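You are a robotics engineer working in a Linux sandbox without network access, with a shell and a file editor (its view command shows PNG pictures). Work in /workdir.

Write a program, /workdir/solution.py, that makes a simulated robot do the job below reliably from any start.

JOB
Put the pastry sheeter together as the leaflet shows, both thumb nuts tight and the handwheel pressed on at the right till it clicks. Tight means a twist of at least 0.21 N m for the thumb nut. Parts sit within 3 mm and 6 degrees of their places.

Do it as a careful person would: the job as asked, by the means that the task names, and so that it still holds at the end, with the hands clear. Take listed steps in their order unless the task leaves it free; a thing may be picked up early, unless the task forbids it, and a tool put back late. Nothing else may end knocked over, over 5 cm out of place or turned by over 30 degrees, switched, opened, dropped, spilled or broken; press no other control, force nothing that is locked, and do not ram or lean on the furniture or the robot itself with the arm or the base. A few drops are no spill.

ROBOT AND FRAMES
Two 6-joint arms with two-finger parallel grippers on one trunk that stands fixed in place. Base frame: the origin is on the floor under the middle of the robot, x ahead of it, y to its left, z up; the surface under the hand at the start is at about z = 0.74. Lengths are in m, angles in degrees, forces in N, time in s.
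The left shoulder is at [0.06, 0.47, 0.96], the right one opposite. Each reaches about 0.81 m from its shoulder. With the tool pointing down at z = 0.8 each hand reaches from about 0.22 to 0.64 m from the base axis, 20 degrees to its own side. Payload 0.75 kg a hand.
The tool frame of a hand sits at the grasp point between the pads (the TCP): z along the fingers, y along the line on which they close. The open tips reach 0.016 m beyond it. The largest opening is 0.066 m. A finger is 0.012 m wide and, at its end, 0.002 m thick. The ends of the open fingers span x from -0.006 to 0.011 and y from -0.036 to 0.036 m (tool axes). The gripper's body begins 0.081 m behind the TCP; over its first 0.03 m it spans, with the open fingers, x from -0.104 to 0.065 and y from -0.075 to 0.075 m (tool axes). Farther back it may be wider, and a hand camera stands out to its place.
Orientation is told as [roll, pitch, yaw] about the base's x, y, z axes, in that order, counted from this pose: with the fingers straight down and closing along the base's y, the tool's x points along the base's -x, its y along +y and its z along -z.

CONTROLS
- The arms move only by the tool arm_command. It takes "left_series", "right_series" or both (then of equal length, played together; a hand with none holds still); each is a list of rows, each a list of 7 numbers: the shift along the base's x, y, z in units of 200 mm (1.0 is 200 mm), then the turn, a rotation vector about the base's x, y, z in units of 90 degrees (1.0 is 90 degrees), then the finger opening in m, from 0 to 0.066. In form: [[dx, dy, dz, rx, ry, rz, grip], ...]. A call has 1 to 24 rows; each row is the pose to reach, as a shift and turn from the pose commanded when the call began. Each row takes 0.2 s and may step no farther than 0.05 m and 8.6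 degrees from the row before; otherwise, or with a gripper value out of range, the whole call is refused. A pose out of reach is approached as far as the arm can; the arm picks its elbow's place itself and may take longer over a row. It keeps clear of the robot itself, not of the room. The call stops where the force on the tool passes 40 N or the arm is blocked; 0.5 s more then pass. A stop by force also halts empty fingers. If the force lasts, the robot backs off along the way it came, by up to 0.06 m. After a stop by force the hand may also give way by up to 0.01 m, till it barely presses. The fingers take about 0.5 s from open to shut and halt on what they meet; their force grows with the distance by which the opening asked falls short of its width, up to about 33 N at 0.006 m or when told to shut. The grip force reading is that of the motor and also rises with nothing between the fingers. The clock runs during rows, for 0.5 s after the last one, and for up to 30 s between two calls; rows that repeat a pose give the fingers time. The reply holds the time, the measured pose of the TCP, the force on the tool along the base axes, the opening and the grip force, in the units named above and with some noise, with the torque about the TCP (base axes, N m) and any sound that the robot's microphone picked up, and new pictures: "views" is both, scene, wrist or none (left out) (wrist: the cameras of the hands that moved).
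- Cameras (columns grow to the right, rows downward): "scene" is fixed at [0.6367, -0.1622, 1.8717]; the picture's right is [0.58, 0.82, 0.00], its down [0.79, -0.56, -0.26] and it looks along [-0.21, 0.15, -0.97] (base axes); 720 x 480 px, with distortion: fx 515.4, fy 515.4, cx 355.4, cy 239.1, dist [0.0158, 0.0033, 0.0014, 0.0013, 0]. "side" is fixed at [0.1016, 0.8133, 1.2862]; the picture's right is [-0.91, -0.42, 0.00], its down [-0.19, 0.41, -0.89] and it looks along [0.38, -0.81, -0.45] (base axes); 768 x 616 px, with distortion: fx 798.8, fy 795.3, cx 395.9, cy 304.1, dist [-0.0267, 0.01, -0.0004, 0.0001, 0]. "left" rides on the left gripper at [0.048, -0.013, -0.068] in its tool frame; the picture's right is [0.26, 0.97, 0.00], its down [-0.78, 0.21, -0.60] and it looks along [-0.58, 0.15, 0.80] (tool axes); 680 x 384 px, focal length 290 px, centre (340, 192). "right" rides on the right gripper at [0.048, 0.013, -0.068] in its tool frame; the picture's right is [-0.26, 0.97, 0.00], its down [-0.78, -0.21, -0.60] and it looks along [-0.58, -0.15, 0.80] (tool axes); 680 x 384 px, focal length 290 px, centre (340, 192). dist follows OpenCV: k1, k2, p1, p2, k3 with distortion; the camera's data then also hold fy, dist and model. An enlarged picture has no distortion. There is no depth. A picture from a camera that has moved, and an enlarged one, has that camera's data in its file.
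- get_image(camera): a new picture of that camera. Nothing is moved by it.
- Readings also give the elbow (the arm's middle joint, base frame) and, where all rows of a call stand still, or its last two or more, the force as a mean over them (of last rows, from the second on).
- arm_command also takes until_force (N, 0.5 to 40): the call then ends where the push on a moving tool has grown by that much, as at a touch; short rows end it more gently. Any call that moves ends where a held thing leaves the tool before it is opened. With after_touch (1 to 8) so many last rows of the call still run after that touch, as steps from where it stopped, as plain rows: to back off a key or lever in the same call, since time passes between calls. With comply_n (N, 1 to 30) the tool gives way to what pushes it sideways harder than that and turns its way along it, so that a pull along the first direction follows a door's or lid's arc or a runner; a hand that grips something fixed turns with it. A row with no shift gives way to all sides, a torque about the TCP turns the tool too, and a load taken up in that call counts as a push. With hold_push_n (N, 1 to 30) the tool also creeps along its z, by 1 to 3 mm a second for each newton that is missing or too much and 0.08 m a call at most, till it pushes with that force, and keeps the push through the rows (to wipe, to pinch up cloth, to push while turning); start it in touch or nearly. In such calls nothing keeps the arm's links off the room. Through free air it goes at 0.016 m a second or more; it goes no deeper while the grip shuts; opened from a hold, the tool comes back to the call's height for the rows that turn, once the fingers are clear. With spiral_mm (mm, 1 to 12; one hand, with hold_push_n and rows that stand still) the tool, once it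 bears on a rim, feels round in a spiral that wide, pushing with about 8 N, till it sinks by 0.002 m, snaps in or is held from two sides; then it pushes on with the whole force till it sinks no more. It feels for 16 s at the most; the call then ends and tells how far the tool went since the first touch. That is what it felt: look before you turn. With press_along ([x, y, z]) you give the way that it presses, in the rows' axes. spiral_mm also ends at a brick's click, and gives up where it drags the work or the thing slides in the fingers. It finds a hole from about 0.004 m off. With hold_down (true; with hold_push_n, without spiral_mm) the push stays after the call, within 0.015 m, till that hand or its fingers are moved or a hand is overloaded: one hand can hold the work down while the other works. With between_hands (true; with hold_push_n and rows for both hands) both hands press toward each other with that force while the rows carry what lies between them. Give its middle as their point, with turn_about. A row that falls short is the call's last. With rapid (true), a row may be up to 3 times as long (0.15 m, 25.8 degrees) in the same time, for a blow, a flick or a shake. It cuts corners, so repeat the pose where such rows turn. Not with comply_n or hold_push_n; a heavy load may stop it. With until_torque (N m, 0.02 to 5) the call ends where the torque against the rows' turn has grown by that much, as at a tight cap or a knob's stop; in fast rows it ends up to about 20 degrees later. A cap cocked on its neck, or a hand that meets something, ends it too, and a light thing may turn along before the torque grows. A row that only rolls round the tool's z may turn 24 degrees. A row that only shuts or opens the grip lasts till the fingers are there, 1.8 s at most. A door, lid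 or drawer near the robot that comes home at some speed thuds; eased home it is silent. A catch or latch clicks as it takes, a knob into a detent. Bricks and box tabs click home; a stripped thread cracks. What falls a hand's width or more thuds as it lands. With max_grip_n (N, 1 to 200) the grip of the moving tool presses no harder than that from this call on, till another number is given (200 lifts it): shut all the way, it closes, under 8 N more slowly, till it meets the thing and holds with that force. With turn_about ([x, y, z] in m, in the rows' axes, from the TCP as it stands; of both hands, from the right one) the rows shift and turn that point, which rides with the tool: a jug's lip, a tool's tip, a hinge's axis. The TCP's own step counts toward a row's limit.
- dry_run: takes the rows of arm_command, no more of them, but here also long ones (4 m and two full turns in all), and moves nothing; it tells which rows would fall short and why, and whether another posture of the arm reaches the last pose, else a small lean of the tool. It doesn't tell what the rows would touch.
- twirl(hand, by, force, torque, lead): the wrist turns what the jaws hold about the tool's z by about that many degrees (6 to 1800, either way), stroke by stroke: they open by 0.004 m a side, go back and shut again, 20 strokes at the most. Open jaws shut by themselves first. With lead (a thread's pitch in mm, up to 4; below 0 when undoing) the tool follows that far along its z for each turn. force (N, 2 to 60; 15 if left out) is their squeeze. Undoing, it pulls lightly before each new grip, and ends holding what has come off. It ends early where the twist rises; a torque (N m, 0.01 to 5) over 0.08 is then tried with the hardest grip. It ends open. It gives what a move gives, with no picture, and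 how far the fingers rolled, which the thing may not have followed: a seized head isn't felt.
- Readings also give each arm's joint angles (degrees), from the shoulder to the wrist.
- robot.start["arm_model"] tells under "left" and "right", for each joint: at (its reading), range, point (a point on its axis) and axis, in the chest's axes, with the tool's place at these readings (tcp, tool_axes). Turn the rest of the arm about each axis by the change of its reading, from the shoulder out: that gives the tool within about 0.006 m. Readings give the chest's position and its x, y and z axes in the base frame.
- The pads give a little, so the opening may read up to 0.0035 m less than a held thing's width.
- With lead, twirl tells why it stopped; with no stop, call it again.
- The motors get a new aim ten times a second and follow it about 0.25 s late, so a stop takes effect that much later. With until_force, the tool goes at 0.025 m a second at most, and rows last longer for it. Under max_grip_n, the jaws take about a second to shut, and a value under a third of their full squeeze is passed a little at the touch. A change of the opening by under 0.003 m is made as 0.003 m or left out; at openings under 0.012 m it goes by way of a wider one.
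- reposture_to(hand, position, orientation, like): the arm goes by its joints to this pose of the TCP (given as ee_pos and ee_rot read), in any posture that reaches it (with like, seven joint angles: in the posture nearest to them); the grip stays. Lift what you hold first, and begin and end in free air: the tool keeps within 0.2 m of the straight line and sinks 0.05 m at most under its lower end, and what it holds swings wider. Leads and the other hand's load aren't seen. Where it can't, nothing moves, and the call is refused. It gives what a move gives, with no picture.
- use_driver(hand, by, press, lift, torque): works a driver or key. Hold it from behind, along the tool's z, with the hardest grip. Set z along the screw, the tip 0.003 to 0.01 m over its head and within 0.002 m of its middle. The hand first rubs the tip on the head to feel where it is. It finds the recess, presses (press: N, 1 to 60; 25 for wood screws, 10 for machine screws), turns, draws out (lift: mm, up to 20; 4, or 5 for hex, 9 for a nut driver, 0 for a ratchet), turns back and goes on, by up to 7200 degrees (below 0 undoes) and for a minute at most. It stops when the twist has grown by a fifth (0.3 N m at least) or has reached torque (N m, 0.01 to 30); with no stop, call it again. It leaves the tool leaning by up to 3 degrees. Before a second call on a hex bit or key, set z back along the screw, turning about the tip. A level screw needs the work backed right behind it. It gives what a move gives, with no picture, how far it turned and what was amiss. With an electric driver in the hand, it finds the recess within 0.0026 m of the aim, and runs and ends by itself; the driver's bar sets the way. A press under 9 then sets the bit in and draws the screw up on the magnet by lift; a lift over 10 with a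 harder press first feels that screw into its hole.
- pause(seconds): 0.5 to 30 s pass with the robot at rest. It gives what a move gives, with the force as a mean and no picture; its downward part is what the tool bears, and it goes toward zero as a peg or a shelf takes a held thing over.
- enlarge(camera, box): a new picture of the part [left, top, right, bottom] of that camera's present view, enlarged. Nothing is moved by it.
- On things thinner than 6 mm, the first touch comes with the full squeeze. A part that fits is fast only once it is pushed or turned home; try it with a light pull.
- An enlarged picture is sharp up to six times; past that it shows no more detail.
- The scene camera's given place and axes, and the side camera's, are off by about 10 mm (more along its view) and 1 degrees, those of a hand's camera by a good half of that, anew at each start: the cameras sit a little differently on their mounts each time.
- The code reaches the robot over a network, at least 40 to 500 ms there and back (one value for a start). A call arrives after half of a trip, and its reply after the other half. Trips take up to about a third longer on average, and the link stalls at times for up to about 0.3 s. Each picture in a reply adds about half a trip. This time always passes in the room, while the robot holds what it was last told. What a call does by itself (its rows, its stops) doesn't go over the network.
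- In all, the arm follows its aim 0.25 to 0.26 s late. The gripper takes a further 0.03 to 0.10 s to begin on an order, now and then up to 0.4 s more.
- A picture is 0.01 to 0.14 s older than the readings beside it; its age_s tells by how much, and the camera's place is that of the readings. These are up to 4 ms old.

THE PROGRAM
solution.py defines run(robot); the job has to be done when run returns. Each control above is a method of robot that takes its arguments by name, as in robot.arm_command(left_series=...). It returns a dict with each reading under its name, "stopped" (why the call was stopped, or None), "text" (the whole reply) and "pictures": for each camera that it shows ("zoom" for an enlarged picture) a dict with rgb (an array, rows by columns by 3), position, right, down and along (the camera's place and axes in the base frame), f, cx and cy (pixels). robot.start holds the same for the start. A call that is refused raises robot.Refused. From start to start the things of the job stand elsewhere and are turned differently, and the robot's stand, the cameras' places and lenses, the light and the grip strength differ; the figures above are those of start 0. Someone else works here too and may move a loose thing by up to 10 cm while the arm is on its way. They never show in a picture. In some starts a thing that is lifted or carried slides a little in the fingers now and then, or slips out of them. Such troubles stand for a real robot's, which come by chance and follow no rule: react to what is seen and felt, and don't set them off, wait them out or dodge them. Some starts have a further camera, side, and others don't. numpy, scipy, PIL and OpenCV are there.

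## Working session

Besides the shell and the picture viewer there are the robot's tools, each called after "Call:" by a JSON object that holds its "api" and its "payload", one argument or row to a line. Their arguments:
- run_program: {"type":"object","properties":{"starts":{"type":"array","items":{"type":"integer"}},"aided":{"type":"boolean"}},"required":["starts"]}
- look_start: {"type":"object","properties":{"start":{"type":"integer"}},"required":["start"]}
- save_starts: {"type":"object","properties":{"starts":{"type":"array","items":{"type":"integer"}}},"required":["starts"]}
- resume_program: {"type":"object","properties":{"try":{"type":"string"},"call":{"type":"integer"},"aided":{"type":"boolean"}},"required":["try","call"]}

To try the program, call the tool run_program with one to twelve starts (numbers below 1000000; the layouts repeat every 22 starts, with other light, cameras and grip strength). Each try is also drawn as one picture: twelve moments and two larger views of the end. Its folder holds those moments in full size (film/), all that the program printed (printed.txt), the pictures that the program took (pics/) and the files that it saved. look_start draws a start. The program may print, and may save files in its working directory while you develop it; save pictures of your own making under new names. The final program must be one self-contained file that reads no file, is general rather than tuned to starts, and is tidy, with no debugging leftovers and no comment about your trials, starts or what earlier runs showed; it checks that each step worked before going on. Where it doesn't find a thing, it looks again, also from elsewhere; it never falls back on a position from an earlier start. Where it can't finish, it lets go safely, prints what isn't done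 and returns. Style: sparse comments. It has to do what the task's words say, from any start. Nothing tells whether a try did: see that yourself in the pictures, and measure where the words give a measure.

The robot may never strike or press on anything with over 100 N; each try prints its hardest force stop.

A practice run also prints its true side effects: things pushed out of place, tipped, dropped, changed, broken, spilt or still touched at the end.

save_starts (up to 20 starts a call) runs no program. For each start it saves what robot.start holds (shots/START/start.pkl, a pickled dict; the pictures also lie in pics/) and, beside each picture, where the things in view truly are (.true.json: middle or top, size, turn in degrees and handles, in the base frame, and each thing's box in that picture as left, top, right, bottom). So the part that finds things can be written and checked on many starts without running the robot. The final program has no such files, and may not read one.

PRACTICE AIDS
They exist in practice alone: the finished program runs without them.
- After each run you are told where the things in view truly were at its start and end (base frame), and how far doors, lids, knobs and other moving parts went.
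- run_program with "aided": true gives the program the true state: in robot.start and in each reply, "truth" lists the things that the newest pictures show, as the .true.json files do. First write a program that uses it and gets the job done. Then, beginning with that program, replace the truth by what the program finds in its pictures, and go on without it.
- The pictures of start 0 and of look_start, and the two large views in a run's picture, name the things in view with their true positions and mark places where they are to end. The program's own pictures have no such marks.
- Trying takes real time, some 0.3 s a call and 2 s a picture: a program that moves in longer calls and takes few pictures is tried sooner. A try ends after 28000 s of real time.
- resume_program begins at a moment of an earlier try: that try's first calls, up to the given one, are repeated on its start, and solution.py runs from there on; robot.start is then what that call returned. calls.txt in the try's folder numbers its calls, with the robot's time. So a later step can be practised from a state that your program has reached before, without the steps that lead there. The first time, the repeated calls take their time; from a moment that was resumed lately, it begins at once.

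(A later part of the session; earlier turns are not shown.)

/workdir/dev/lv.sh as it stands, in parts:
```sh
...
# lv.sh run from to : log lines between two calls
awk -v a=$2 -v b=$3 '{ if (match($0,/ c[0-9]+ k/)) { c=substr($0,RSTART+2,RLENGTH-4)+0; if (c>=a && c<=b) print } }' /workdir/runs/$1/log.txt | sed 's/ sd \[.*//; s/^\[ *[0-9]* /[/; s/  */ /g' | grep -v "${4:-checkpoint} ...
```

Call:
{"api": "run_program", "payload": {
  "starts": [36,65,47,40,45,46,53,59,61,50]
}}

```text
start 36: the program ran to its end; ended at 564 s after 285 calls; force stops 0; side effects: sh lower is still touched; picture: runs/031_start36/film.png
truly, at the start (base frame, m): flour pan middle [0.316, -0.557, 0.763], turned 72.0 degrees; lower bearing middle [0.396, 0.2, 0.768], turned 135.0 degrees; lower bearing middle [0.467, -0.04, 0.768], turned 142.0 degrees; gap block middle [0.424, -0.022, 0.775], turned 75.0 degrees; gap block middle [0.586, 0.197, 0.775], turned 86.0 degrees; top block middle [0.365, 0.078, 0.768], turned 88.0 degrees; top block middle [0.469, 0.268, 0.757], turned 173.0 degrees; steel roller middle [0.567, 0.061, 0.777], turned -14.0 degrees; wooden roller middle [0.647, 0.051, 0.777], turned -14.0 degrees; dough table middle [0.462, -0.432, 0.766], turned -111.0 degrees; dough table middle [0.512, -0.603, 0.766], turned 80.0 degrees; finger guard middle [0.327, -0.17, 0.777], turned -104.0 degrees; bridge plate middle [0.487, 0.089, 0.777], turned -104.0 degrees; thumb nut middle [0.256, -0.52, 0.764], turned 16.0 degrees; thumb nut middle [0.186, -0.63, 0.749], turned -134.0 degrees; handwheel middle [0.302, -0.369, 0.793], turned -13.0 degrees
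truly, at the end (base frame, m): flour pan middle [0.492, -0.21, 0.778], turned 77.0 degrees; lower bearing middle [0.472, -0.293, 0.808], turned -103.0 degrees; lower bearing middle [0.511, -0.128, 0.808], turned 76.0 degrees; gap block middle [0.424, -0.022, 0.775], turned 75.0 degrees; gap block middle [0.586, 0.197, 0.775], turned 86.0 degrees; top block middle [0.365, 0.078, 0.768], turned 88.0 degrees; top block middle [0.469, 0.268, 0.757], turned 173.0 degrees; steel roller middle [0.581, 0.056, 0.826], turned -15.0 degrees; wooden roller middle [0.647, 0.051, 0.777], turned -14.0 degrees; dough table middle [0.462, -0.432, 0.766], turned -111.0 degrees; dough table middle [0.512, -0.603, 0.766], turned 80.0 degrees; finger guard middle [0.327, -0.17, 0.777], turned -104.0 degrees; bridge plate middle [0.487, 0.089, 0.777], turned -104.0 degrees; thumb nut middle [0.256, -0.52, 0.764], turned 16.0 degrees; thumb nut middle [0.186, -0.63, 0.749], turned -134.0 degrees; handwheel middle [0.302, -0.369, 0.793], turned -14.0 degrees
Giving up: the left arm was stopped: stopped in row 24 (left hand): the arm was blocked; the commanded pose is now the measured one.
While standing back: the left arm was stopped: stopped in row 8 (left hand): the arm was blocked; the commanded pose is now the measured one.
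While standing back: the left arm was stopped: stopped in row 24 (left hand): the arm was blocked; the commanded pose is now the measured one.
While standing back: the left arm was stopped: stopped in row 10 (left hand): the arm was blocked; the commanded pose is now the measured one.
While standing back: the left arm was stopped: stopped in row 24 (left hand): the arm was blocked; the commanded pose is now the measured one.
Not done: steel roller, left gap block, right gap block, wooden roller, left top block, right top block, back dough table, front dough table, finger guard, bridge plate, left thumb nut, right thumb nut, handwheel.

start 65: the program ran to its end; ended at 1466 s after 748 calls; force stops 2, the hardest at 40 N; side effects: none; picture: runs/031_start65/film.png
truly, at the start (base frame, m): flour pan middle [0.398, -0.546, 0.762], turned -127.0 degrees; lower bearing middle [0.489, 0.311, 0.768], turned 130.0 degrees; lower bearing middle [0.348, 0.009, 0.768], turned -57.0 degrees; gap block middle [0.379, 0.366, 0.757], turned -28.0 degrees; gap block middle [0.317, -0.149, 0.775], turned 47.0 degrees; top block middle [0.414, 0.007, 0.768], turned 133.0 degrees; top block middle [0.356, 0.118, 0.768], turned 152.0 degrees; steel roller middle [0.551, 0.162, 0.777], turned -3.0 degrees; wooden roller middle [0.632, 0.166, 0.777], turned -3.0 degrees; dough table middle [0.51, -0.418, 0.766], turned -93.0 degrees; dough table middle [0.657, -0.451, 0.759], turned -84.0 degrees; finger guard middle [0.357, -0.11, 0.777], turned -93.0 degrees; bridge plate middle [0.468, 0.175, 0.777], turned -93.0 degrees; thumb nut middle [0.315, -0.383, 0.764], turned 97.0 degrees; thumb nut middle [0.311, -0.478, 0.764], turned -100.0 degrees;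 handwheel middle [0.368, -0.309, 0.793], turned -3.0 degrees
truly, at the end (base frame, m): flour pan middle [0.526, -0.12, 0.778], turned -93.0 degrees; lower bearing middle [0.532, -0.035, 0.808], turned 86.0 degrees; lower bearing middle [0.52, -0.204, 0.808], turned -94.0 degrees; gap block middle [0.531, -0.034, 0.842], turned -94.0 degrees; gap block middle [0.521, -0.204, 0.842], turned 86.0 degrees; top block middle [0.521, -0.204, 0.876], turned -94.0 degrees; top block middle [0.532, -0.035, 0.876], turned 86.0 degrees; steel roller middle [0.525, -0.129, 0.815], turned 176.0 degrees; wooden roller middle [0.526, -0.119, 0.856], turned -3.0 degrees; dough table middle [0.588, -0.123, 0.832], turned -93.0 degrees; dough table middle [0.465, -0.116, 0.832], turned -94.0 degrees; finger guard middle [0.489, -0.117, 0.871], turned -94.0 degrees; bridge plate middle [0.527, -0.119, 0.904], turned -94.0 degrees; thumb nut middle [0.51, -0.033, 0.905], turned -158.0 degrees; thumb nut middle [0.542, -0.205, 0.905], turned 96.0 degrees; handwheel middle [0.506, -0.272, 0.767], turned -52.0 degrees
The left thumb nut holds 0.52 N m.
The right thumb nut holds 0.47 N m.
Giving up: the right arm was stopped: stopped in row 5 (right hand): the held thing left the tool; the commanded pose is now the measured one.
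While standing back: there is no room to leave the handwheel.
Not done: handwheel.

start 47: the program ran to its end; ended at 1146 s after 561 calls; force stops 0; side effects: none; picture: runs/031_start47/film.png
truly, at the start (base frame, m): flour pan middle [0.376, -0.429, 0.763], turned -98.0 degrees; lower bearing middle [0.44, 0.055, 0.768], turned -121.0 degrees; lower bearing middle [0.37, 0.138, 0.768], turned -1.0 degrees; gap block middle [0.307, -0.019, 0.775], turned 143.0 degrees; gap block middle [0.381, 0.383, 0.757], turned -1.0 degrees; top block middle [0.478, 0.366, 0.757], turned -14.0 degrees; top block middle [0.357, 0.037, 0.768], turned -98.0 degrees; steel roller middle [0.545, 0.165, 0.777], turned -8.0 degrees; wooden roller middle [0.626, 0.163, 0.777], turned -8.0 degrees; dough table middle [0.459, -0.41, 0.766], turned -98.0 degrees; dough table middle [0.579, -0.457, 0.766], turned 41.0 degrees; finger guard middle [0.33, -0.09, 0.777], turned -98.0 degrees; bridge plate middle [0.463, 0.185, 0.777], turned -98.0 degrees; thumb nut middle [0.275, -0.42, 0.764], turned -73.0 degrees; thumb nut middle [0.361, -0.544, 0.749], turned -147.0 degrees; handwheel middle [0.326, -0.29, 0.793], turned -8.0 degrees
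truly, at the end (base frame, m): flour pan middle [0.498, -0.112, 0.778], turned 82.0 degrees; lower bearing middle [0.488, -0.197, 0.808], turned -98.0 degrees; lower bearing middle [0.51, -0.028, 0.808], turned -98.0 degrees; gap block middle [0.487, -0.197, 0.842], turned 82.0 degrees; gap block middle [0.509, -0.028, 0.842], turned -98.0 degrees; top block middle [0.51, -0.028, 0.876], turned -98.0 degrees; top block middle [0.487, -0.197, 0.876], turned -98.0 degrees; steel roller middle [0.499, -0.12, 0.815], turned 172.0 degrees; wooden roller middle [0.499, -0.112, 0.856], turned 172.0 degrees; dough table middle [0.56, -0.121, 0.832], turned 82.0 degrees; dough table middle [0.554, -0.16, 0.844], turned 94.0 degrees; finger guard middle [0.33, -0.09, 0.777], turned -98.0 degrees; bridge plate middle [0.463, 0.185, 0.777], turned -97.0 degrees; thumb nut middle [0.275, -0.42, 0.764], turned -73.0 degrees; thumb nut middle [0.361, -0.544, 0.749], turned -147.0 degrees; handwheel middle [0.326, -0.29, 0.793], turned -8.0 degrees
Giving up: the dough table is no longer where it was.
Not done: front dough table, finger guard, bridge plate, left thumb nut, right thumb nut, handwheel.

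start 40: the program ran to its end; ended at 963 s after 441 calls; force stops 0; side effects: none; picture: runs/031_start40/film.png
truly, at the start (base frame, m): flour pan middle [0.409, -0.338, 0.763], turned -100.0 degrees; lower bearing middle [0.404, 0.229, 0.768], turned 145.0 degrees; lower bearing middle [0.389, 0.166, 0.768], turned -109.0 degrees; gap block middle [0.355, 0.079, 0.775], turned 127.0 degrees; gap block middle [0.415, 0.477, 0.75], turned -77.0 degrees; top block middle [0.411, -0.14, 0.768], turned -43.0 degrees; top block middle [0.485, 0.134, 0.768], turned 127.0 degrees; steel roller middle [0.607, 0.248, 0.777], turned -10.0 degrees; wooden roller middle [0.687, 0.242, 0.777], turned -10.0 degrees; dough table middle [0.493, -0.322, 0.766], turned -100.0 degrees; dough table middle [0.58, -0.399, 0.766], turned 84.0 degrees; finger guard middle [0.38, 0.003, 0.777], turned -100.0 degrees; bridge plate middle [0.525, 0.271, 0.777], turned -100.0 degrees; thumb nut middle [0.33, -0.321, 0.764], turned 59.0 degrees; thumb nut middle [0.428, -0.457, 0.752], turned 138.0 degrees; handwheel middle [0.366, -0.196, 0.793], turned -10.0 degrees
truly, at the end (base frame, m): flour pan middle [0.547, -0.028, 0.778], turned -101.0 degrees; lower bearing middle [0.562, 0.056, 0.808], turned -100.0 degrees; lower bearing middle [0.532, -0.111, 0.808], turned 80.0 degrees; gap block middle [0.532, -0.111, 0.842], turned 80.0 degrees; gap block middle [0.563, 0.057, 0.842], turned -100.0 degrees; top block middle [0.531, -0.111, 0.876], turned -100.0 degrees; top block middle [0.562, 0.056, 0.876], turned 80.0 degrees; steel roller middle [0.546, -0.035, 0.815], turned -10.0 degrees; wooden roller middle [0.548, -0.028, 0.856], turned -10.0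 degrees; dough table middle [0.607, -0.038, 0.838], turned 81.0 degrees; dough table middle [0.58, -0.399, 0.766], turned 84.0 degrees; finger guard middle [0.38, 0.003, 0.777], turned -100.0 degrees; bridge plate middle [0.525, 0.271, 0.777], turned -100.0 degrees; thumb nut middle [0.33, -0.321, 0.764], turned 59.0 degrees; thumb nut middle [0.428, -0.457, 0.752], turned 138.0 degrees; handwheel middle [0.366, -0.196, 0.793], turned -10.0 degrees
Giving up: no grasp takes the dough table to its place.
Not done: back dough table, front dough table, finger guard, bridge plate, left thumb nut, right thumb nut, handwheel.

start 45: the program ran to its end; ended at 1831 s after 831 calls; force stops 1, the hardest at 52 N; side effects: sh wheel is still touched; picture: runs/031_start45/film.png
truly, at the start (base frame, m): flour pan middle [0.474, -0.285, 0.763], turned -90.0 degrees; lower bearing middle [0.397, 0.502, 0.75], turned -87.0 degrees; lower bearing middle [0.347, 0.318, 0.768], turned 44.0 degrees; gap block middle [0.348, 0.424, 0.775], turned 173.0 degrees; gap block middle [0.45, 0.521, 0.757], turned 28.0 degrees; top block middle [0.556, 0.472, 0.768], turned 5.0 degrees; top block middle [0.479, -0.109, 0.768], turned 115.0 degrees; steel roller middle [0.565, 0.326, 0.777], turned 0.0 degrees; wooden roller middle [0.645, 0.334, 0.777], turned 0.0 degrees; dough table middle [0.554, -0.255, 0.766], turned -90.0 degrees; dough table middle [0.629, -0.333, 0.766], turned 88.0 degrees; finger guard middle [0.385, 0.045, 0.777], turned -90.0 degrees; bridge plate middle [0.481, 0.335, 0.777], turned -90.0 degrees; thumb nut middle [0.393, -0.214, 0.764], turned -145.0 degrees; thumb nut middle [0.372, -0.45, 0.749], turned 147.0 degrees; handwheel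 middle [0.407, -0.154, 0.793], turned 0.0 degrees
truly, at the end (base frame, m): flour pan middle [0.555, 0.046, 0.778], turned -90.0 degrees; lower bearing middle [0.554, -0.041, 0.808], turned -91.0 degrees; lower bearing middle [0.556, 0.13, 0.808], turned -90.0 degrees; gap block middle [0.554, -0.041, 0.842], turned 90.0 degrees; gap block middle [0.555, 0.13, 0.842], turned -91.0 degrees; top block middle [0.556, 0.129, 0.876], turned 90.0 degrees; top block middle [0.555, -0.04, 0.876], turned 90.0 degrees; steel roller middle [0.555, 0.035, 0.815], turned -1.0 degrees; wooden roller middle [0.555, 0.044, 0.856], turned 0.0 degrees; dough table middle [0.617, 0.045, 0.832], turned -90.0 degrees; dough table middle [0.493, 0.044, 0.832], turned 89.0 degrees; finger guard middle [0.518, 0.044, 0.871], turned -90.0 degrees; bridge plate middle [0.554, 0.045, 0.904], turned -90.0 degrees; thumb nut middle [0.534, 0.129, 0.905], turned 129.0 degrees; thumb nut middle [0.575, -0.041, 0.905], turned -147.0 degrees; handwheel middle [0.553, -0.115, 0.833], turned 167.0 degrees
The left thumb nut holds 0.48 N m.
The right thumb nut holds 0.45 N m.
Giving up: there is no room to leave the handwheel.
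While standing back: there is no room to leave the handwheel.
While standing back: there is no room to leave the handwheel.
While standing back: there is no room to leave the handwheel.
While standing back: there is no room to leave the handwheel.
Not done: handwheel.

start 46: the program ran to its end; ended at 412 s after 187 calls; force stops 0; side effects: none; picture: runs/031_start46/film.png
truly, at the start (base frame, m): flour pan middle [0.439, -0.445, 0.763], turned 84.0 degrees; lower bearing middle [0.396, 0.395, 0.768], turned -2.0 degrees; lower bearing middle [0.49, 0.422, 0.753], turned -12.0 degrees; gap block middle [0.36, 0.244, 0.775], turned 97.0 degrees; gap block middle [0.326, 0.173, 0.775], turned 170.0 degrees; top block middle [0.333, 0.307, 0.768], turned -14.0 degrees; top block middle [0.348, 0.098, 0.768], turned 53.0 degrees; steel roller middle [0.543, 0.252, 0.777], turned -2.0 degrees; wooden roller middle [0.623, 0.257, 0.777], turned -2.0 degrees; dough table middle [0.52, -0.37, 0.766], turned 89.0 degrees; dough table middle [0.637, -0.41, 0.76], turned -88.0 degrees; finger guard middle [0.352, -0.021, 0.777], turned -92.0 degrees; bridge plate middle [0.459, 0.264, 0.777], turned -92.0 degrees; thumb nut middle [0.304, -0.328, 0.764], turned -116.0 degrees; thumb nut middle [0.301, -0.467, 0.749], turned 131.0 degrees; handwheel middle [0.365, -0.221, 0.793], turned -2.0 degrees
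truly, at the end (base frame, m): flour pan middle [0.521, -0.031, 0.778], turned -92.0 degrees; lower bearing middle [0.396, 0.395, 0.768], turned -2.0 degrees; lower bearing middle [0.49, 0.422, 0.753], turned -12.0 degrees; gap block middle [0.36, 0.244, 0.775], turned 97.0 degrees; gap block middle [0.326, 0.173, 0.775], turned 170.0 degrees; top block middle [0.333, 0.307, 0.768], turned -14.0 degrees; top block middle [0.348, 0.098, 0.768], turned 53.0 degrees; steel roller middle [0.543, 0.252, 0.777], turned -2.0 degrees; wooden roller middle [0.623, 0.257, 0.777], turned -2.0 degrees; dough table middle [0.52, -0.37, 0.766], turned 89.0 degrees; dough table middle [0.637, -0.41, 0.76], turned -88.0 degrees; finger guard middle [0.352, -0.021, 0.777], turned -92.0 degrees; bridge plate middle [0.459, 0.264, 0.777], turned -92.0 degrees; thumb nut middle [0.304, -0.328, 0.764], turned -116.0 degrees; thumb nut middle [0.301, -0.467, 0.749], turned 131.0 degrees; handwheel middle [0.365, -0.221, 0.793], turned -2.0 degrees
Giving up: the flour pan keeps eluding the hand.
Not done: flour pan, left lower bearing, right lower bearing, steel roller, left gap block, right gap block, wooden roller, left top block, right top block, back dough table, front dough table, finger guard, bridge plate, left thumb nut, right thumb nut, handwheel.

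start 53: the program ran to its end; ended at 1661 s after 820 calls; force stops 0; side effects: none; picture: runs/031_start53/film.png
truly, at the start (base frame, m): flour pan middle [0.454, -0.321, 0.763], turned -87.0 degrees; lower bearing middle [0.365, 0.174, 0.768], turned -61.0 degrees; lower bearing middle [0.441, 0.474, 0.75], turned 149.0 degrees; gap block middle [0.333, 0.404, 0.775], turned 108.0 degrees; gap block middle [0.441, 0.164, 0.775], turned -4.0 degrees; top block middle [0.506, 0.153, 0.768], turned 61.0 degrees; top block middle [0.367, 0.295, 0.768], turned 156.0 degrees; steel roller middle [0.511, 0.295, 0.777], turned 3.0 degrees; wooden roller middle [0.591, 0.308, 0.777], turned 3.0 degrees; dough table middle [0.533, -0.286, 0.766], turned -87.0 degrees; dough table middle [0.689, -0.348, 0.764], turned 6.0 degrees; finger guard middle [0.347, 0.004, 0.777], turned -87.0 degrees; bridge plate middle [0.427, 0.299, 0.777], turned -87.0 degrees; thumb nut middle [0.467, -0.205, 0.764], turned -104.0 degrees; thumb nut middle [0.335, -0.301, 0.764], turned -124.0 degrees; handwheel middle [0.38, -0.193, 0.793], turned 3.0 degrees
truly, at the end (base frame, m): flour pan middle [0.517, 0.013, 0.778], turned -87.0 degrees; lower bearing middle [0.522, -0.072, 0.808], turned -87.0 degrees; lower bearing middle [0.513, 0.099, 0.808], turned -87.0 degrees; gap block middle [0.513, 0.099, 0.842], turned -87.0 degrees; gap block middle [0.522, -0.072, 0.842], turned -87.0 degrees; top block middle [0.521, -0.072, 0.876], turned -87.0 degrees; top block middle [0.513, 0.098, 0.876], turned 93.0 degrees; steel roller middle [0.518, 0.006, 0.815], turned 3.0 degrees; wooden roller middle [0.517, 0.013, 0.856], turned 3.0 degrees; dough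 table middle [0.579, 0.016, 0.832], turned 93.0 degrees; dough table middle [0.455, 0.009, 0.832], turned 93.0 degrees; finger guard middle [0.481, 0.011, 0.871], turned -87.0 degrees; bridge plate middle [0.517, 0.013, 0.904], turned 93.0 degrees; thumb nut middle [0.491, 0.097, 0.905], turned -163.0 degrees; thumb nut middle [0.543, -0.07, 0.905], turned -49.0 degrees; handwheel middle [0.524, -0.109, 0.815], turned 3.0 degrees
The left thumb nut holds 0.46 N m.
The right thumb nut holds 0.38 N m.
The handwheel has clicked.
The sheeter is put together.

start 59: the program ran to its end; ended at 1704 s after 876 calls; force stops 0; side effects: none; picture: runs/031_start59/film.png
truly, at the start (base frame, m): flour pan middle [0.426, -0.442, 0.763], turned -89.0 degrees; lower bearing middle [0.255, 0.325, 0.768], turned 119.0 degrees; lower bearing middle [0.35, 0.075, 0.768], turned 6.0 degrees; gap block middle [0.315, 0.161, 0.775], turned -146.0 degrees; gap block middle [0.611, 0.278, 0.76], turned 11.0 degrees; top block middle [0.251, 0.244, 0.768], turned 163.0 degrees; top block middle [0.473, 0.389, 0.75], turned -132.0 degrees; steel roller middle [0.471, 0.213, 0.777], turned 3.0 degrees; wooden roller middle [0.551, 0.226, 0.777], turned 3.0 degrees; dough table middle [0.495, -0.31, 0.766], turned -1.0 degrees; dough table middle [0.58, -0.466, 0.766], turned 101.0 degrees; finger guard middle [0.307, -0.078, 0.777], turned -87.0 degrees; bridge plate middle [0.386, 0.217, 0.777], turned -87.0 degrees; thumb nut middle [0.329, -0.349, 0.764], turned -142.0 degrees; thumb nut middle [0.316, -0.494, 0.764], turned -66.0 degrees; handwheel middle [0.339, -0.275, 0.793], turned 3.0 degrees
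truly, at the end (base frame, m): flour pan middle [0.475, -0.074, 0.778], turned -88.0 degrees; lower bearing middle [0.473, 0.014, 0.808], turned -88.0 degrees; lower bearing middle [0.477, -0.157, 0.808], turned -89.0 degrees; gap block middle [0.477, -0.157, 0.842], turned 91.0 degrees; gap block middle [0.473, 0.014, 0.842], turned 92.0 degrees; top block middle [0.473, 0.014, 0.876], turned -88.0 degrees; top block middle [0.477, -0.156, 0.876], turned -89.0 degrees; steel roller middle [0.475, -0.08, 0.815], turned 1.0 degrees; wooden roller middle [0.475, -0.072, 0.856], turned 1.0 degrees; dough table middle [0.537, -0.069, 0.832], turned -88.0 degrees; dough table middle [0.414, -0.073, 0.832], turned -88.0 degrees; finger guard middle [0.439, -0.073, 0.871], turned -88.0 degrees; bridge plate middle [0.475, -0.072, 0.904], turned -88.0 degrees; thumb nut middle [0.452, 0.013, 0.905], turned 116.0 degrees; thumb nut middle [0.499, -0.156, 0.905], turned 88.0 degrees; handwheel middle [0.478, -0.202, 0.811], turned -3.0 degrees
The left thumb nut holds 0.39 N m.
The right thumb nut holds 0.43 N m.
Giving up: no handwheel is in sight.
Not done: handwheel.

start 61: the program ran to its end; ended at 1611 s after 753 calls; force stops 1, the hardest at 40 N; side effects: sh wheel is still touched; picture: runs/031_start61/film.png
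truly, at the start (base frame, m): flour pan middle [0.348, -0.325, 0.763], turned 96.0 degrees; lower bearing middle [0.357, 0.459, 0.75], turned 40.0 degrees; lower bearing middle [0.464, 0.129, 0.768], turned 103.0 degrees; gap block middle [0.356, 0.249, 0.775], turned -141.0 degrees; gap block middle [0.287, 0.031, 0.775], turned 25.0 degrees; top block middle [0.312, 0.175, 0.768], turned -41.0 degrees; top block middle [0.336, -0.104, 0.768], turned -74.0 degrees; steel roller middle [0.538, 0.245, 0.777], turned -9.0 degrees; wooden roller middle [0.619, 0.241, 0.777], turned -9.0 degrees; dough table middle [0.436, -0.327, 0.766], turned -99.0 degrees; dough table middle [0.525, -0.341, 0.766], turned -99.0 degrees; finger guard middle [0.316, -0.004, 0.777], turned -99.0 degrees; bridge plate middle [0.456, 0.267, 0.777], turned -99.0 degrees; thumb nut middle [0.25, -0.311, 0.764], turned 84.0 degrees; thumb nut middle [0.286, -0.45, 0.755], turned -26.0 degrees; handwheel middle [0.307, -0.203, 0.793], turned -9.0 degrees
truly, at the end (base frame, m): flour pan middle [0.483, -0.031, 0.778], turned -100.0 degrees; lower bearing middle [0.498, 0.053, 0.808], turned 80.0 degrees; lower bearing middle [0.469, -0.115, 0.808], turned -100.0 degrees; gap block middle [0.498, 0.053, 0.842], turned 80.0 degrees; gap block middle [0.469, -0.115, 0.842], turned 80.0 degrees; top block middle [0.498, 0.053, 0.876], turned -100.0 degrees; top block middle [0.469, -0.115, 0.876], turned 80.0 degrees; steel roller middle [0.483, -0.038, 0.815], turned -10.0 degrees; wooden roller middle [0.483, -0.032, 0.856], turned -10.0 degrees; dough table middle [0.545, -0.041, 0.832], turned 81.0 degrees; dough table middle [0.423, -0.021, 0.832], turned -100.0 degrees; finger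 guard middle [0.448, -0.025, 0.871], turned -99.0 degrees; bridge plate middle [0.484, -0.032, 0.904], turned -100.0 degrees; thumb nut middle [0.477, 0.056, 0.905], turned -65.0 degrees; thumb nut middle [0.49, -0.119, 0.905], turned -156.0 degrees; handwheel middle [0.461, -0.18, 0.815], turned -9.0 degrees
The left thumb nut holds 0.46 N m.
The right thumb nut holds 0.44 N m.
Giving up: the handwheel has shifted in the fingers.
While standing back: there is no room to leave the handwheel.
While standing back: there is no room to leave the handwheel.
While standing back: there is no room to leave the handwheel.
While standing back: there is no room to leave the handwheel.
Not done: handwheel.

start 50: the program ran to its end; ended at 1615 s after 731 calls; force stops 0; side effects: none; picture: runs/031_start50/film.png
truly, at the start (base frame, m): flour pan middle [0.401, -0.339, 0.763], turned -86.0 degrees; lower bearing middle [0.229, 0.272, 0.768], turned 1.0 degrees; lower bearing middle [0.232, 0.199, 0.768], turned -80.0 degrees; gap block middle [0.355, 0.132, 0.775], turned 153.0 degrees; gap block middle [0.3, 0.202, 0.775], turned -63.0 degrees; top block middle [0.247, -0.001, 0.768], turned 120.0 degrees; top block middle [0.243, 0.106, 0.768], turned 174.0 degrees; steel roller middle [0.444, 0.277, 0.777], turned 4.0 degrees; wooden roller middle [0.523, 0.292, 0.777], turned 4.0 degrees; dough table middle [0.479, -0.304, 0.766], turned -86.0 degrees; dough table middle [0.597, -0.349, 0.766], turned -75.0 degrees; finger guard middle [0.287, -0.017, 0.777], turned -86.0 degrees; bridge plate middle [0.359, 0.279, 0.777], turned -86.0 degrees; thumb nut middle [0.322, -0.331, 0.765], turned 36.0 degrees; thumb nut middle [0.293, -0.442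, 0.764], turned 39.0 degrees; handwheel middle [0.324, -0.214, 0.793], turned 4.0 degrees
truly, at the end (base frame, m): flour pan middle [0.456, -0.004, 0.778], turned -85.0 degrees; lower bearing middle [0.463, -0.089, 0.808], turned -85.0 degrees; lower bearing middle [0.45, 0.081, 0.808], turned 95.0 degrees; gap block middle [0.464, -0.089, 0.842], turned 95.0 degrees; gap block middle [0.45, 0.081, 0.842], turned -85.0 degrees; top block middle [0.463, -0.089, 0.876], turned 95.0 degrees; top block middle [0.45, 0.081, 0.876], turned -86.0 degrees; steel roller middle [0.457, -0.011, 0.815], turned 5.0 degrees; wooden roller middle [0.457, -0.003, 0.856], turned 5.0 degrees; dough table middle [0.518, 0.001, 0.832], turned -85.0 degrees; dough table middle [0.395, -0.01, 0.832], turned 95.0 degrees; finger guard middle [0.42, -0.008, 0.871], turned -85.0 degrees; bridge plate middle [0.456, -0.004, 0.904], turned 95.0 degrees; thumb nut middle [0.429, 0.079, 0.905], turned 163.0 degrees; thumb nut middle [0.484, -0.087, 0.905], turned -139.0 degrees; handwheel middle [0.467, -0.126, 0.815], turned 5.0 degrees
The left thumb nut holds 0.44 N m.
The right thumb nut holds 0.44 N m.
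The handwheel has clicked.
The sheeter is put together.
```

```bash
cd /workdir; for s in 65 45 59 61; do echo "--- $s"; n=$(grep -n '== handwheel' runs/031_start$s/log.txt | head -1 | cut -d: -f1); tail -n +$n runs/031_start$s/log.txt | sed 's/^\[ *[0-9]* /[/; s/  */ /g' | cut -c1-175 | grep -v checkpoint | head -32; done
```

```text
--- 65
[c701 k190] == handwheel
[c701 k190] plan handwheel: right g25 w14 cost 6.4 via 0 [0.0, 5.9] tilt [1, 60] open 20 rel 5 
[c702 k190] adrift [-0.5 -0.22 0.06 -0.05 0.13 -0.2 ]
[c705 k190] recheck handwheel 0.79 0.79 n 548 p=[-148.2 -190.4 37.4] r=[-0.2 3. -0.1] by [-0.44 -0.46 -0.38]
[c707 k191] at grasp [ 0.26 -0.44 1.05 -0.08 -0.18 -0.07]
[c708 k191] shut 13.6 of 14.0 force 33.0 [ 0.37 -0.54 0.75 -0.08 -0.18 -0.07]
[c711 k191] feel 0.87 n 538 slip 1 [ 0.03 0.27 -0.21 -0.62 0.02 0.04] sd [0.08 0.04 0.18 0.06 0.51 0.09]
[c711 k192] plan handwheel: right g42 w14 cost 5.7 via 0 [5.7] tilt [60] open 20 rel 5 
[c715 k192] sight right wrong 0.5 score 0.63 n 221 [ 1.11 0.89 0.59 -0.21 0.07 -0.13]
[c715 k193] feel 0.87 n 513 slip 1 [-0.1 -0.07 -0. 0.14 -0.04 0.01] sd [0.14 0.04 0.08 0.07 0.17 0.08]
[c716 k194] above [ 1.68 -22.9 1.29 -0.15 -0.3 -0.08]
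[c717 k194] above [ 0.19 -23.35 -0.12 -0.17 -0.1 0.01]
[c718 k194] peck [ 0.94 -12.47 0.7 -0.18 -0.09 -0.29]
[c719 k194] down 0 [ 1.08 -4.47 0.22 -0.03 -0.17 -0.1 ]
[c724 k194] sight right wrong 0.5 score 0.82 n 223 [ 0.35 -0.35 -0.15 -0.25 -0.12 0.27]
[c724 k195] inspect handwheel 0.84 n 640 [ 0.34 -4.49 -1.67 6.05 0. -0.78] sd [0.25 0.03 0.1 0.08 0.54 0.06]
[c728 k196] sight right wrong 0.6 score 0.78 n 483 [-0.09 -0.38 0.08 0.03 -0.04 0.03]
[c728 k197] inspect handwheel 0.85 n 1749 [-0.23 -4.44 -1.82 6.27 0. -0.94] sd [0.02 0.02 0.03 0.03 0.15 0.03]
[c731 k198] sight right wrong 0.5 score 0.76 n 600 [-1.1 0.49 0.61 -0.1 -0.18 0.02]
[c731 k199] inspect handwheel 0.83 n 2701 [-0.32 -4.36 -1.94 6.28 0. -0.84] sd [0.02 0.01 0.03 0.03 0.16 0.03]
[c731 k200] TROUBLE the handwheel does not sit right
[c731 k200] == handwheel
[c731 k200] plan handwheel: right g26 w14 cost 11.8 via 0 [1.6, 9.6] tilt [46, 45] open 20 rel 5 
[c737 k200] recheck handwheel 0.78 0.78 n 400 p=[ -0.4 -118.8 58.4] r=[ 5.8 -59.9 -4.3] by [-0.08 0.02 -0.04]
[c739 k201] at grasp [-0.46 0.24 1.46 -0.12 -0.06 -0.09]
[c740 k201] shut 13.3 of 14.0 force 32.7 [ 0.31 0.71 1.51 -0.01 -0.25 -0.16]
[c741 k201] ! arm_command stopped in row 9 (right hand): the arm was blocked; the commanded pose is now the measured one []
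[c741 k201] TROUBLE the right arm was stopped: stopped in row 9 (right hand): the arm was blocked; the commanded pose is now the measured one
[c741 k201] == handwheel
[c742 k201] ! arm_command stopped in row 7 (right hand): the force on the tool passed its limit at 40 N (the readings are from after the stop); the commanded pose is now the m
[c742 k201] TROUBLE the right arm was stopped: stopped in row 7 (right hand): the force on the tool passed its limit at 40 N (the readings are from after the stop); the comman
[c742 k201] == handwheel
--- 45
[c777 k199] == handwheel
[c777 k199] plan handwheel: right g25 w14 cost 3.8 via 0 [0.0, 3.3] tilt [0, 60] open 20 rel 2 
[c780 k199] recheck handwheel 0.72 0.72 n 524 p=[-147. -190.2 37.7] r=[-0.3 3.3 0.1] by [ 0.95 -0.5 -0.29]
[c782 k200] at grasp [-1.64 -0.39 1. -0.2 0.13 0.27]
[c783 k200] shut 13.5 of 14.0 force 33.2 [-2.54 -0.9 -0.81 -0.39 0.24 0.28]
[c786 k200] feel 0.79 n 526 slip 1 [-0.06 0.53 0.01 -0.71 -0.04 -0.54] sd [0.09 0.04 0.17 0.07 0.52 0.09]
[c786 k201] plan handwheel: right g42 w14 cost 7.3 via 0 [7.3] tilt [60] open 20 rel 5 
[c789 k201] sight right wrong 0.6 score 0.73 n 301 [ 0.62 0.86 1.31 -0.32 0.27 -0.22]
[c789 k202] feel 0.81 n 483 slip 1 [ 0.12 -0.06 -0.02 0.14 0.05 0. ] sd [0.14 0.04 0.08 0.07 0.17 0.08]
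[c790 k203] above [ -0.23 -22.26 -0.26 0.34 0.35 -0.28]
[c791 k203] peck [ 0.7 -10.83 0.48 0.05 0.24 0.03]
[c792 k203] down 0 [ 0.64 -6.19 0.34 -0.14 0.23 -0.2 ]
[c797 k203] sight right wrong 0.6 score 0.74 n 260 [ 0.32 -0.33 -1.08 -0.2 -0.23 0.2 ]
[c797 k204] inspect handwheel 0.78 n 617 [-0.11 -6.68 -2.17 7.9 0. -1.32] sd [0.27 0.03 0.11 0.07 0.59 0.08]
[c800 k205] sight right wrong 0.6 score 0.64 n 434 [ 0.85 -1.33 0.37 0.54 0.06 0.14]
[c800 k206] inspect handwheel 0.79 n 1747 [-0.44 -6.5 -1.76 8.44 0. -1.35] sd [0.02 0.02 0.04 0.03 0.17 0.04]
[c805 k207] sight right wrong 0.5 score 0.57 n 504 [0.68 0.04 0.1 0.07 0.06 0.1 ]
[c805 k208] inspect handwheel 0.78 n 2549 [-0.46 -6.52 -1.82 8.35 0. -1.38] sd [0.02 0.01 0.03 0.03 0.15 0.03]
[c805 k209] TROUBLE the handwheel does not sit right
[c805 k209] == handwheel
[c805 k209] plan handwheel: right g25 w14 cost 8.9 via 0 [1.2, 7.3] tilt [60, 60] open 20 rel 2 
[c810 k209] recheck handwheel 0.79 0.79 n 488 p=[ -0.9 -121.7 57.5] r=[ 6.3 -59.8 -5.5] by [-0.47 -0.68 -0.92]
[c812 k210] at grasp [-0.14 -0.02 0.92 0.21 -0.08 -0.16]
[c813 k210] shut 13.5 of 14.0 force 33.1 [ 0.64 0.39 0.82 0.21 -0.07 0.04]
[c816 k210] feel 0.78 n 590 slip 1 [-0.15 0.04 0.77 0.54 -0.1 0.07] sd [0.18 0.03 0.09 0.07 0.51 0.07]
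[c816 k211] plan handwheel: right g42 w14 cost 7.3 via 0 [7.3] tilt [60] open 20 rel 2 
[c817 k211] adrift [ 0.18 6.9 -2.81 0.85 1.3 -1.73]
[c818 k211] TROUBLE the right arm fell short
[c818 k211] == handwheel
[c821 k211] feel 0.83 n 392 slip 4 [-28.52 0.13 -14.7 -0.23 -27.37 0.19] sd [0.47 0.05 0.14 0.08 9.2 0.71]
[c821 k212] TROUBLE there is no room to leave the handwheel
[c821 k212] == handwheel
--- 59
[c692 k187] == handwheel
[c692 k187] plan handwheel: right g25 w14 cost 5.9 via 0 [0.0, 5.4] tilt [0, 60] open 20 rel 5 
[c696 k187] recheck handwheel 0.84 0.84 n 535 p=[-147.9 -189.9 36.3] r=[-0. 2.6 -0. ] by [ 0.1 -0.34 -1.76]
[c698 k188] at grasp [ 0.07 -1.23 1.05 -0.09 0.02 -0.05]
[c699 k188] shut 13.3 of 14.0 force 33.1 [-0.22 -1.02 0.46 -0.19 0.11 0.06]
[c702 k188] feel 0.87 n 602 slip 1 [ 0.05 0.39 -1. -0.79 0.05 -0.23] sd [0.08 0.03 0.18 0.06 0.51 0.08]
[c702 k189] plan handwheel: right g42 w14 cost 8.4 via 0 [8.4] tilt [60] open 27 rel 5 
[c705 k189] sight right wrong 0.6 score 0.41 n 282 [-1.1 1.31 0.05 -0.08 0.07 -0.55]
[c705 k190] feel 0.87 n 532 slip 1 [-0.05 -0.06 0.01 0.11 -0.02 -0.02] sd [0.14 0.04 0.08 0.07 0.17 0.07]
[c706 k191] above [ 0.74 -22.91 0. 0.1 -0.17 0.03]
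[c707 k191] above [ -0.68 -22.39 -1.15 -0.17 0.22 -0.01]
[c708 k191] above [ 0.59 -24.26 -0.42 -0.06 0.02 -0.24]
[c709 k191] peck [ 3.2 -18.06 0.95 -0.12 -0.09 -1.43]
[c711 k191] above [ -0.71 -21.31 1.66 0.15 -0.27 0.01]
[c712 k191] above [ -1.11 -23.47 -0.68 -0.22 0.12 0. ]
[c713 k191] above [ -2.41 -23.07 -2.07 -0.33 0.41 0.13]
[c714 k191] peck [ -1.38 -15.51 -0.51 -0.22 0.01 -1.1 ]
[c716 k191] above [ 2.53 -21.68 2.89 -0.05 -0.17 0.06]
[c717 k191] above [ 0.22 -21.58 0.84 -0.19 -0.38 0.21]
[c718 k191] above [ 0.88 -22.76 -0.42 -0.11 0.02 -0.02]
[c720 k191] sight right wrong 0.6 score 0.39 n 295 [ 0.07 1.76 -0.09 -0.01 0.04 -0.44]
[c720 k192] feel 0.87 n 528 slip 1 [-0.01 -0.28 0.08 0.46 -0.01 -0.02] sd [0.14 0.04 0.08 0.07 0.17 0.07]
[c721 k193] above [ 0.16 -21.74 -0.38 -0.07 0.33 0.1 ]
[c722 k193] peck [ 2.11 -18.24 -0.04 -0.52 0.01 -1.08]
[c724 k193] above [ -1.42 -22.3 0.33 -0.09 -0.27 0.13]
[c725 k193] above [ -0.24 -22.35 -0.06 -0.31 0.02 0.18]
[c726 k193] above [ -0.41 -21.68 0.37 -0.25 -0.18 0.06]
[c727 k193] peck [ 0.18 -17.68 -0.38 -0.41 -0.09 -1.1 ]
[c729 k193] above [ 0.79 -21.3 1. -0.09 -0.37 0.02]
[c730 k193] above [ 0.17 -23.83 -0.86 -0.16 0.03 -0.16]
[c731 k193] above [ -1.49 -21.51 -0.51 -0.11 0.23 0.32]
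[c732 k193] peck [ -0.4 -16.55 -0.35 -0.36 0.01 -0.82]
--- 61
[c666 k186] == handwheel
[c666 k186] plan handwheel: right g25 w14 cost 3.6 via 0 [0.0, 3.1] tilt [1, 60] open 20 rel 2 
[c669 k186] recheck handwheel 0.78 0.78 n 563 p=[-147.7 -190.5 36.7] r=[-0. 3.1 -0. ] by [-0.5 -0.93 -0.67]
[c671 k187] at grasp [-0.63 0.68 0.57 0.12 0.32 0.4 ]
[c672 k187] shut 13.6 of 14.0 force 32.9 [-1.15 0.64 -0.65 0.15 0.03 0.43]
[c675 k187] feel 0.86 n 613 slip 1 [-0.16 -0.8 -0.59 0.16 -0.06 -0.02] sd [0.08 0.04 0.16 0.06 0.52 0.08]
[c675 k188] plan handwheel: right g42 w14 cost 6.4 via 0 [6.4] tilt [60] open 27 rel 5 
[c678 k188] sight right wrong 0.5 score 0.73 n 390 [ 0.48 0.29 0.44 -0.12 0.16 -0.21]
[c678 k189] feel 0.85 n 543 slip 1 [-0.05 -0.05 0.05 0. -0.03 0.01] sd [0.13 0.04 0.08 0.08 0.17 0.07]
[c679 k190] above [ -0.94 -21.96 -0.31 0.11 0.18 0.02]
[c680 k190] above [ 0.77 -22.39 0.17 -0.1 -0.12 0.07]
[c681 k190] peck [ 0.75 -8.84 0.31 0.07 -0.26 0.28]
[c682 k190] down 0 [ 0.72 -6.17 0.32 -0.03 -0.21 0.2 ]
[c687 k190] sight right wrong 0.5 score 0.78 n 318 [-0.21 -0.19 -0.57 -0.06 -0.03 -0.07]
[c687 k191] inspect handwheel 0.82 n 690 [ 0.02 -5.15 -1.66 5.86 0. -0.51] sd [0.25 0.03 0.09 0.06 0.53 0.07]
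[c691 k192] sight right wrong 0.5 score 0.84 n 211 [ 0.46 0.04 0.1 -0.01 0.01 -0.08]
[c691 k193] inspect handwheel 0.85 n 1714 [-0.36 -5.14 -1.64 5.85 0. -0.55] sd [0.03 0.01 0.05 0.03 0.25 0.03]
[c694 k194] sight right wrong 0.6 score 0.77 n 410 [ 0.43 -0.99 0.48 0.1 0.18 0.04]
[c694 k195] inspect handwheel 0.85 n 2839 [-0.29 -5.14 -1.82 5.94 0. -0.52] sd [0.02 0.01 0.02 0.03 0.13 0.03]
[c694 k196] TROUBLE the handwheel does not sit right
[c694 k196] == handwheel
[c694 k196] plan handwheel: right g25 w14 cost 9.6 via 0 [2.0, 7.1] tilt [59, 60] open 20 rel 2 
[c699 k196] recheck handwheel 0.83 0.83 n 636 p=[ 0.1 -119.5 58.7] r=[ 5.1 -59.3 -3.5] by [0.44 0.16 0.18]
[c702 k197] at grasp [ 0.82 1.05 0.75 0.08 -0.2 0.24]
[c703 k197] shut 13.6 of 14.0 force 32.8 [ 0.54 0.6 0.02 -0.12 -0.17 0.2 ]
[c706 k197] feel 0.83 n 638 slip 1 [ 8.99 -0.98 1.83 0.4 8.1 -0.26] sd [0.18 0.04 0.09 0.09 3.24 0.13]
[c706 k198] plan handwheel: right g42 w14 cost 7.1 via 0 [7.1] tilt [68] open 20 rel 2 
[c707 k198] ! arm_command stopped in row 5 (right hand): the force on the tool passed its limit at 40 N (the readings are from after the stop); the commanded pose is now the m
[c707 k198] TROUBLE the right arm was stopped: stopped in row 5 (right hand): the force on the tool passed its limit at 40 N (the readings are from after the stop); the comman
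[c707 k198] == handwheel
[c710 k198] feel 0.84 n 675 slip 1 [ 4.34 -0.95 -0.71 1.34 7.52 -0.54] sd [0.16 0.03 0.09 0.06 0.92 0.07]
[c710 k199] plan handwheel: right g42 w14 cost 7.4 via 0 [7.4] tilt [61] open 20 rel 5 
```

```bash
cd /workdir && grep 'sight\|==\|TROUBLE\| ! ' runs/031_start59/log.txt | sed 's/^\[ *[0-9]* /[/; s/  */ /g; s/wrong [0-9.]* //' | cut -c1-110 | awk 'NR>16' | head -90
```

```text
[c88 k37] sight right score 0.87 n 566 [-0.24 1.28 2.49 -0.2 -0.14 -0.08]
[c97 k42] sight right score 0.86 n 392 [ 0.11 0.92 2.48 -0.18 -0.25 -0.03]
[c107 k47] sight right score 0.82 n 1245 [-0.18 0.93 2.33 -0.19 -0.18 -0.02]
[c107 k49] == left lower bearing
[c123 k51] sight left score 0.77 n 172 [-1.05 -0.98 0.21 0.07 -0.24 0.14]
[c133 k53] sight left score 0.87 n 549 [-1.14 -0.59 -0.27 0.1 -0.25 0.23]
[c133 k55] == right lower bearing
[c150 k57] sight right score 0.78 n 935 [ 0.96 -0.63 1.2 -0.04 0.07 -0.08]
[c159 k59] sight right score 0.76 n 1251 [ 0.85 -0.58 1.4 -0.1 0.02 -0.02]
[c159 k61] == steel roller
[c178 k64] == steel roller
[c194 k66] sight right score 0.71 n 120 [-0.2 -0.31 0.34 -0.06 0.02 0. ]
[c196 k67] sight right score 0.71 n 419 [-0.2 -0.66 0.44 0.05 -0.02 -0.01]
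[c201 k70] sight right score 0.80 n 324 [-0.34 -0.87 -0.16 -0.07 0.03 0.05]
[c212 k75] sight right score 0.75 n 880 [-0.35 -1.36 0.11 -0.01 0.03 0.05]
[c212 k77] == left gap block
[c233 k80] sight left score 0.80 n 607 [-0.92 0.93 1.9 0.07 -0.17 0.06]
[c241 k82] sight left score 0.79 n 1044 [-0.06 0.93 1.11 -0.04 -0.01 0.16]
[c241 k84] == right gap block
[c259 k87] == right gap block
[c275 k89] sight right score 0.79 n 939 [ 0.44 -0.34 0.51 0.01 0.01 -0.02]
[c285 k91] sight right score 0.77 n 1225 [ 0.48 -0.24 0.44 -0. 0.04 -0.05]
[c285 k93] == wooden roller
[c297 k95] sight left score 0.78 n 474 [ 0.2 0.07 0.97 -0.06 0.18 -0.02]
[c307 k100] sight left score 0.80 n 1159 [-0.41 0.36 0.99 -0.09 0.06 -0.01]
[c310 k102] sight left score 0.82 n 1452 [0.61 0.43 1.08 0.13 0.01 0.01]
[c310 k104] == left top block
[c334 k108] == left top block
[c349 k110] sight left score 0.86 n 653 [-0.83 0.07 0.71 0.01 -0.1 0.05]
[c357 k112] sight left score 0.84 n 857 [-0.44 0.1 0.52 0.02 -0.08 0.07]
[c357 k114] == right top block
[c375 k117] == right top block
[c392 k119] sight right score 0.77 n 748 [ 0.36 -0.2 0.73 -0.06 0.01 -0.02]
[c402 k121] sight right score 0.78 n 916 [ 0.31 -0.23 0.62 -0.06 0.02 -0.03]
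[c402 k123] == back dough table
[c415 k125] sight right score 0.86 n 293 [-0.38 0.07 0.22 0.06 -0.05 -0.23]
[c429 k130] sight right score 0.79 n 239 [-0.66 0.45 0.21 -0.1 -0.06 -0.22]
[c429 k132] == front dough table
[c444 k134] sight right score 0.81 n 336 [ 0.78 -0.12 0.51 -0.08 0.11 0.05]
[c448 k137] sight right score 0.74 n 386 [ 0.35 -0.24 0.43 -0.09 0.05 0.14]
[c459 k142] sight right score 0.82 n 457 [ 0.88 0.04 0.57 -0.1 0.2 0.02]
[c459 k144] == finger guard
[c469 k146] sight right score 0.76 n 145 [-0.65 0.08 0.23 -0.12 -0.07 -0.04]
[c471 k147] sight right score 0.67 n 266 [-0.16 0.26 -0.08 -0.1 -0.02 -0.16]
[c484 k152] sight right score 0.76 n 250 [-0.67 -0.05 0.54 -0.05 -0.07 -0.06]
[c488 k154] sight right score 0.74 n 617 [-0.86 -0.18 0.2 -0. -0.11 -0.05]
[c488 k156] == bridge plate
[c500 k158] sight left score 0.18 n 4 [ 0.13 0.04 0. 0.01 -0.03 0.02]
[c502 k159] sight left score 0.69 n 40 [ 0.21 0.06 0.02 -0. -0.07 0.02]
[c521 k166] sight left score 0.48 n 38 [-0.26 0.05 0.23 0.09 -0.03 0.12]
[c521 k168] == left thumb nut
[c539 k170] sight right score 0.68 n 35 [-0.04 -0.06 -0.04 0. 0.03 -0.01]
[c542 k171] sight right score 0.65 n 285 [-0.62 0.19 -0.26 -0.12 -0.03 0.08]
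[c554 k173] sight right score 0.77 n 80 [-0.31 0.19 -0.07 -0.01 -0.02 -0.01]
[c554 k175] == left thumb nut
[c559 k175] sight left score 0.52 n 88 [ 0.53 0.9 1.29 -0.01 -0.07 -0.32]
[c611 k176] sight left score 0.76 n 196 [ 0.08 0.51 0.97 -0.01 0.06 -0.09]
[c611 k178] == right thumb nut
[c626 k180] sight right score 0.74 n 236 [ 0.44 0.14 0.87 -0.01 0.03 -0.12]
[c636 k182] sight right score 0.85 n 91 [ 0.48 0.38 0.9 -0.05 0.04 -0.05]
[c636 k184] == right thumb nut
[c640 k184] sight right score 0.62 n 47 [-0.15 -0.59 0.21 0. 0.27 0.18]
[c692 k185] sight right score 0.70 n 131 [ 0.42 1.11 -0.08 0.39 -0.38 0.33]
[c692 k187] == handwheel
[c705 k189] sight right score 0.41 n 282 [-1.1 1.31 0.05 -0.08 0.07 -0.55]
[c720 k191] sight right score 0.39 n 295 [ 0.07 1.76 -0.09 -0.01 0.04 -0.44]
[c737 k193] sight right score 0.38 n 295 [-0.11 1.93 0.22 0.11 0.13 -0.58]
[c740 k195] TROUBLE the handwheel does not enter
[c740 k195] == handwheel
[c746 k196] sight right score 0.36 n 299 [-1.71 0.79 -0.05 -0.23 -0.02 -0.45]
[c749 k197] sight right score 0.48 n 254 [ 0.32 2.04 2.29 -0.41 0.59 -0.21]
[c765 k199] sight right score 0.38 n 286 [ 0.54 2.54 1.13 -0.43 0.31 -0.71]
[c779 k201] sight right score 0.77 n 288 [ 2.8 -0.31 0.06 -0.02 -0.06 1. ]
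[c783 k203] sight right score 0.87 n 131 [ 1.24 2.14 0.3 0.06 -0.19 0.84]
[c786 k205] sight right score 0.55 n 471 [ 3.04 0.23 0.9 -0.17 0.52 -0.64]
[c786 k207] TROUBLE the handwheel does not sit right
[c786 k207] == handwheel
[c795 k208] ! arm_command stopped in row 8 (right hand): the held thing left the tool; the commanded pose is n
[c795 k208] TROUBLE the right arm was stopped: stopped in row 8 (right hand): the held thing left the tool; th
[c795 k208] == handwheel
[c836 k221] TROUBLE no handwheel is in sight
[c836 k221] == handwheel
[c875 k233] TROUBLE no handwheel is in sight
```

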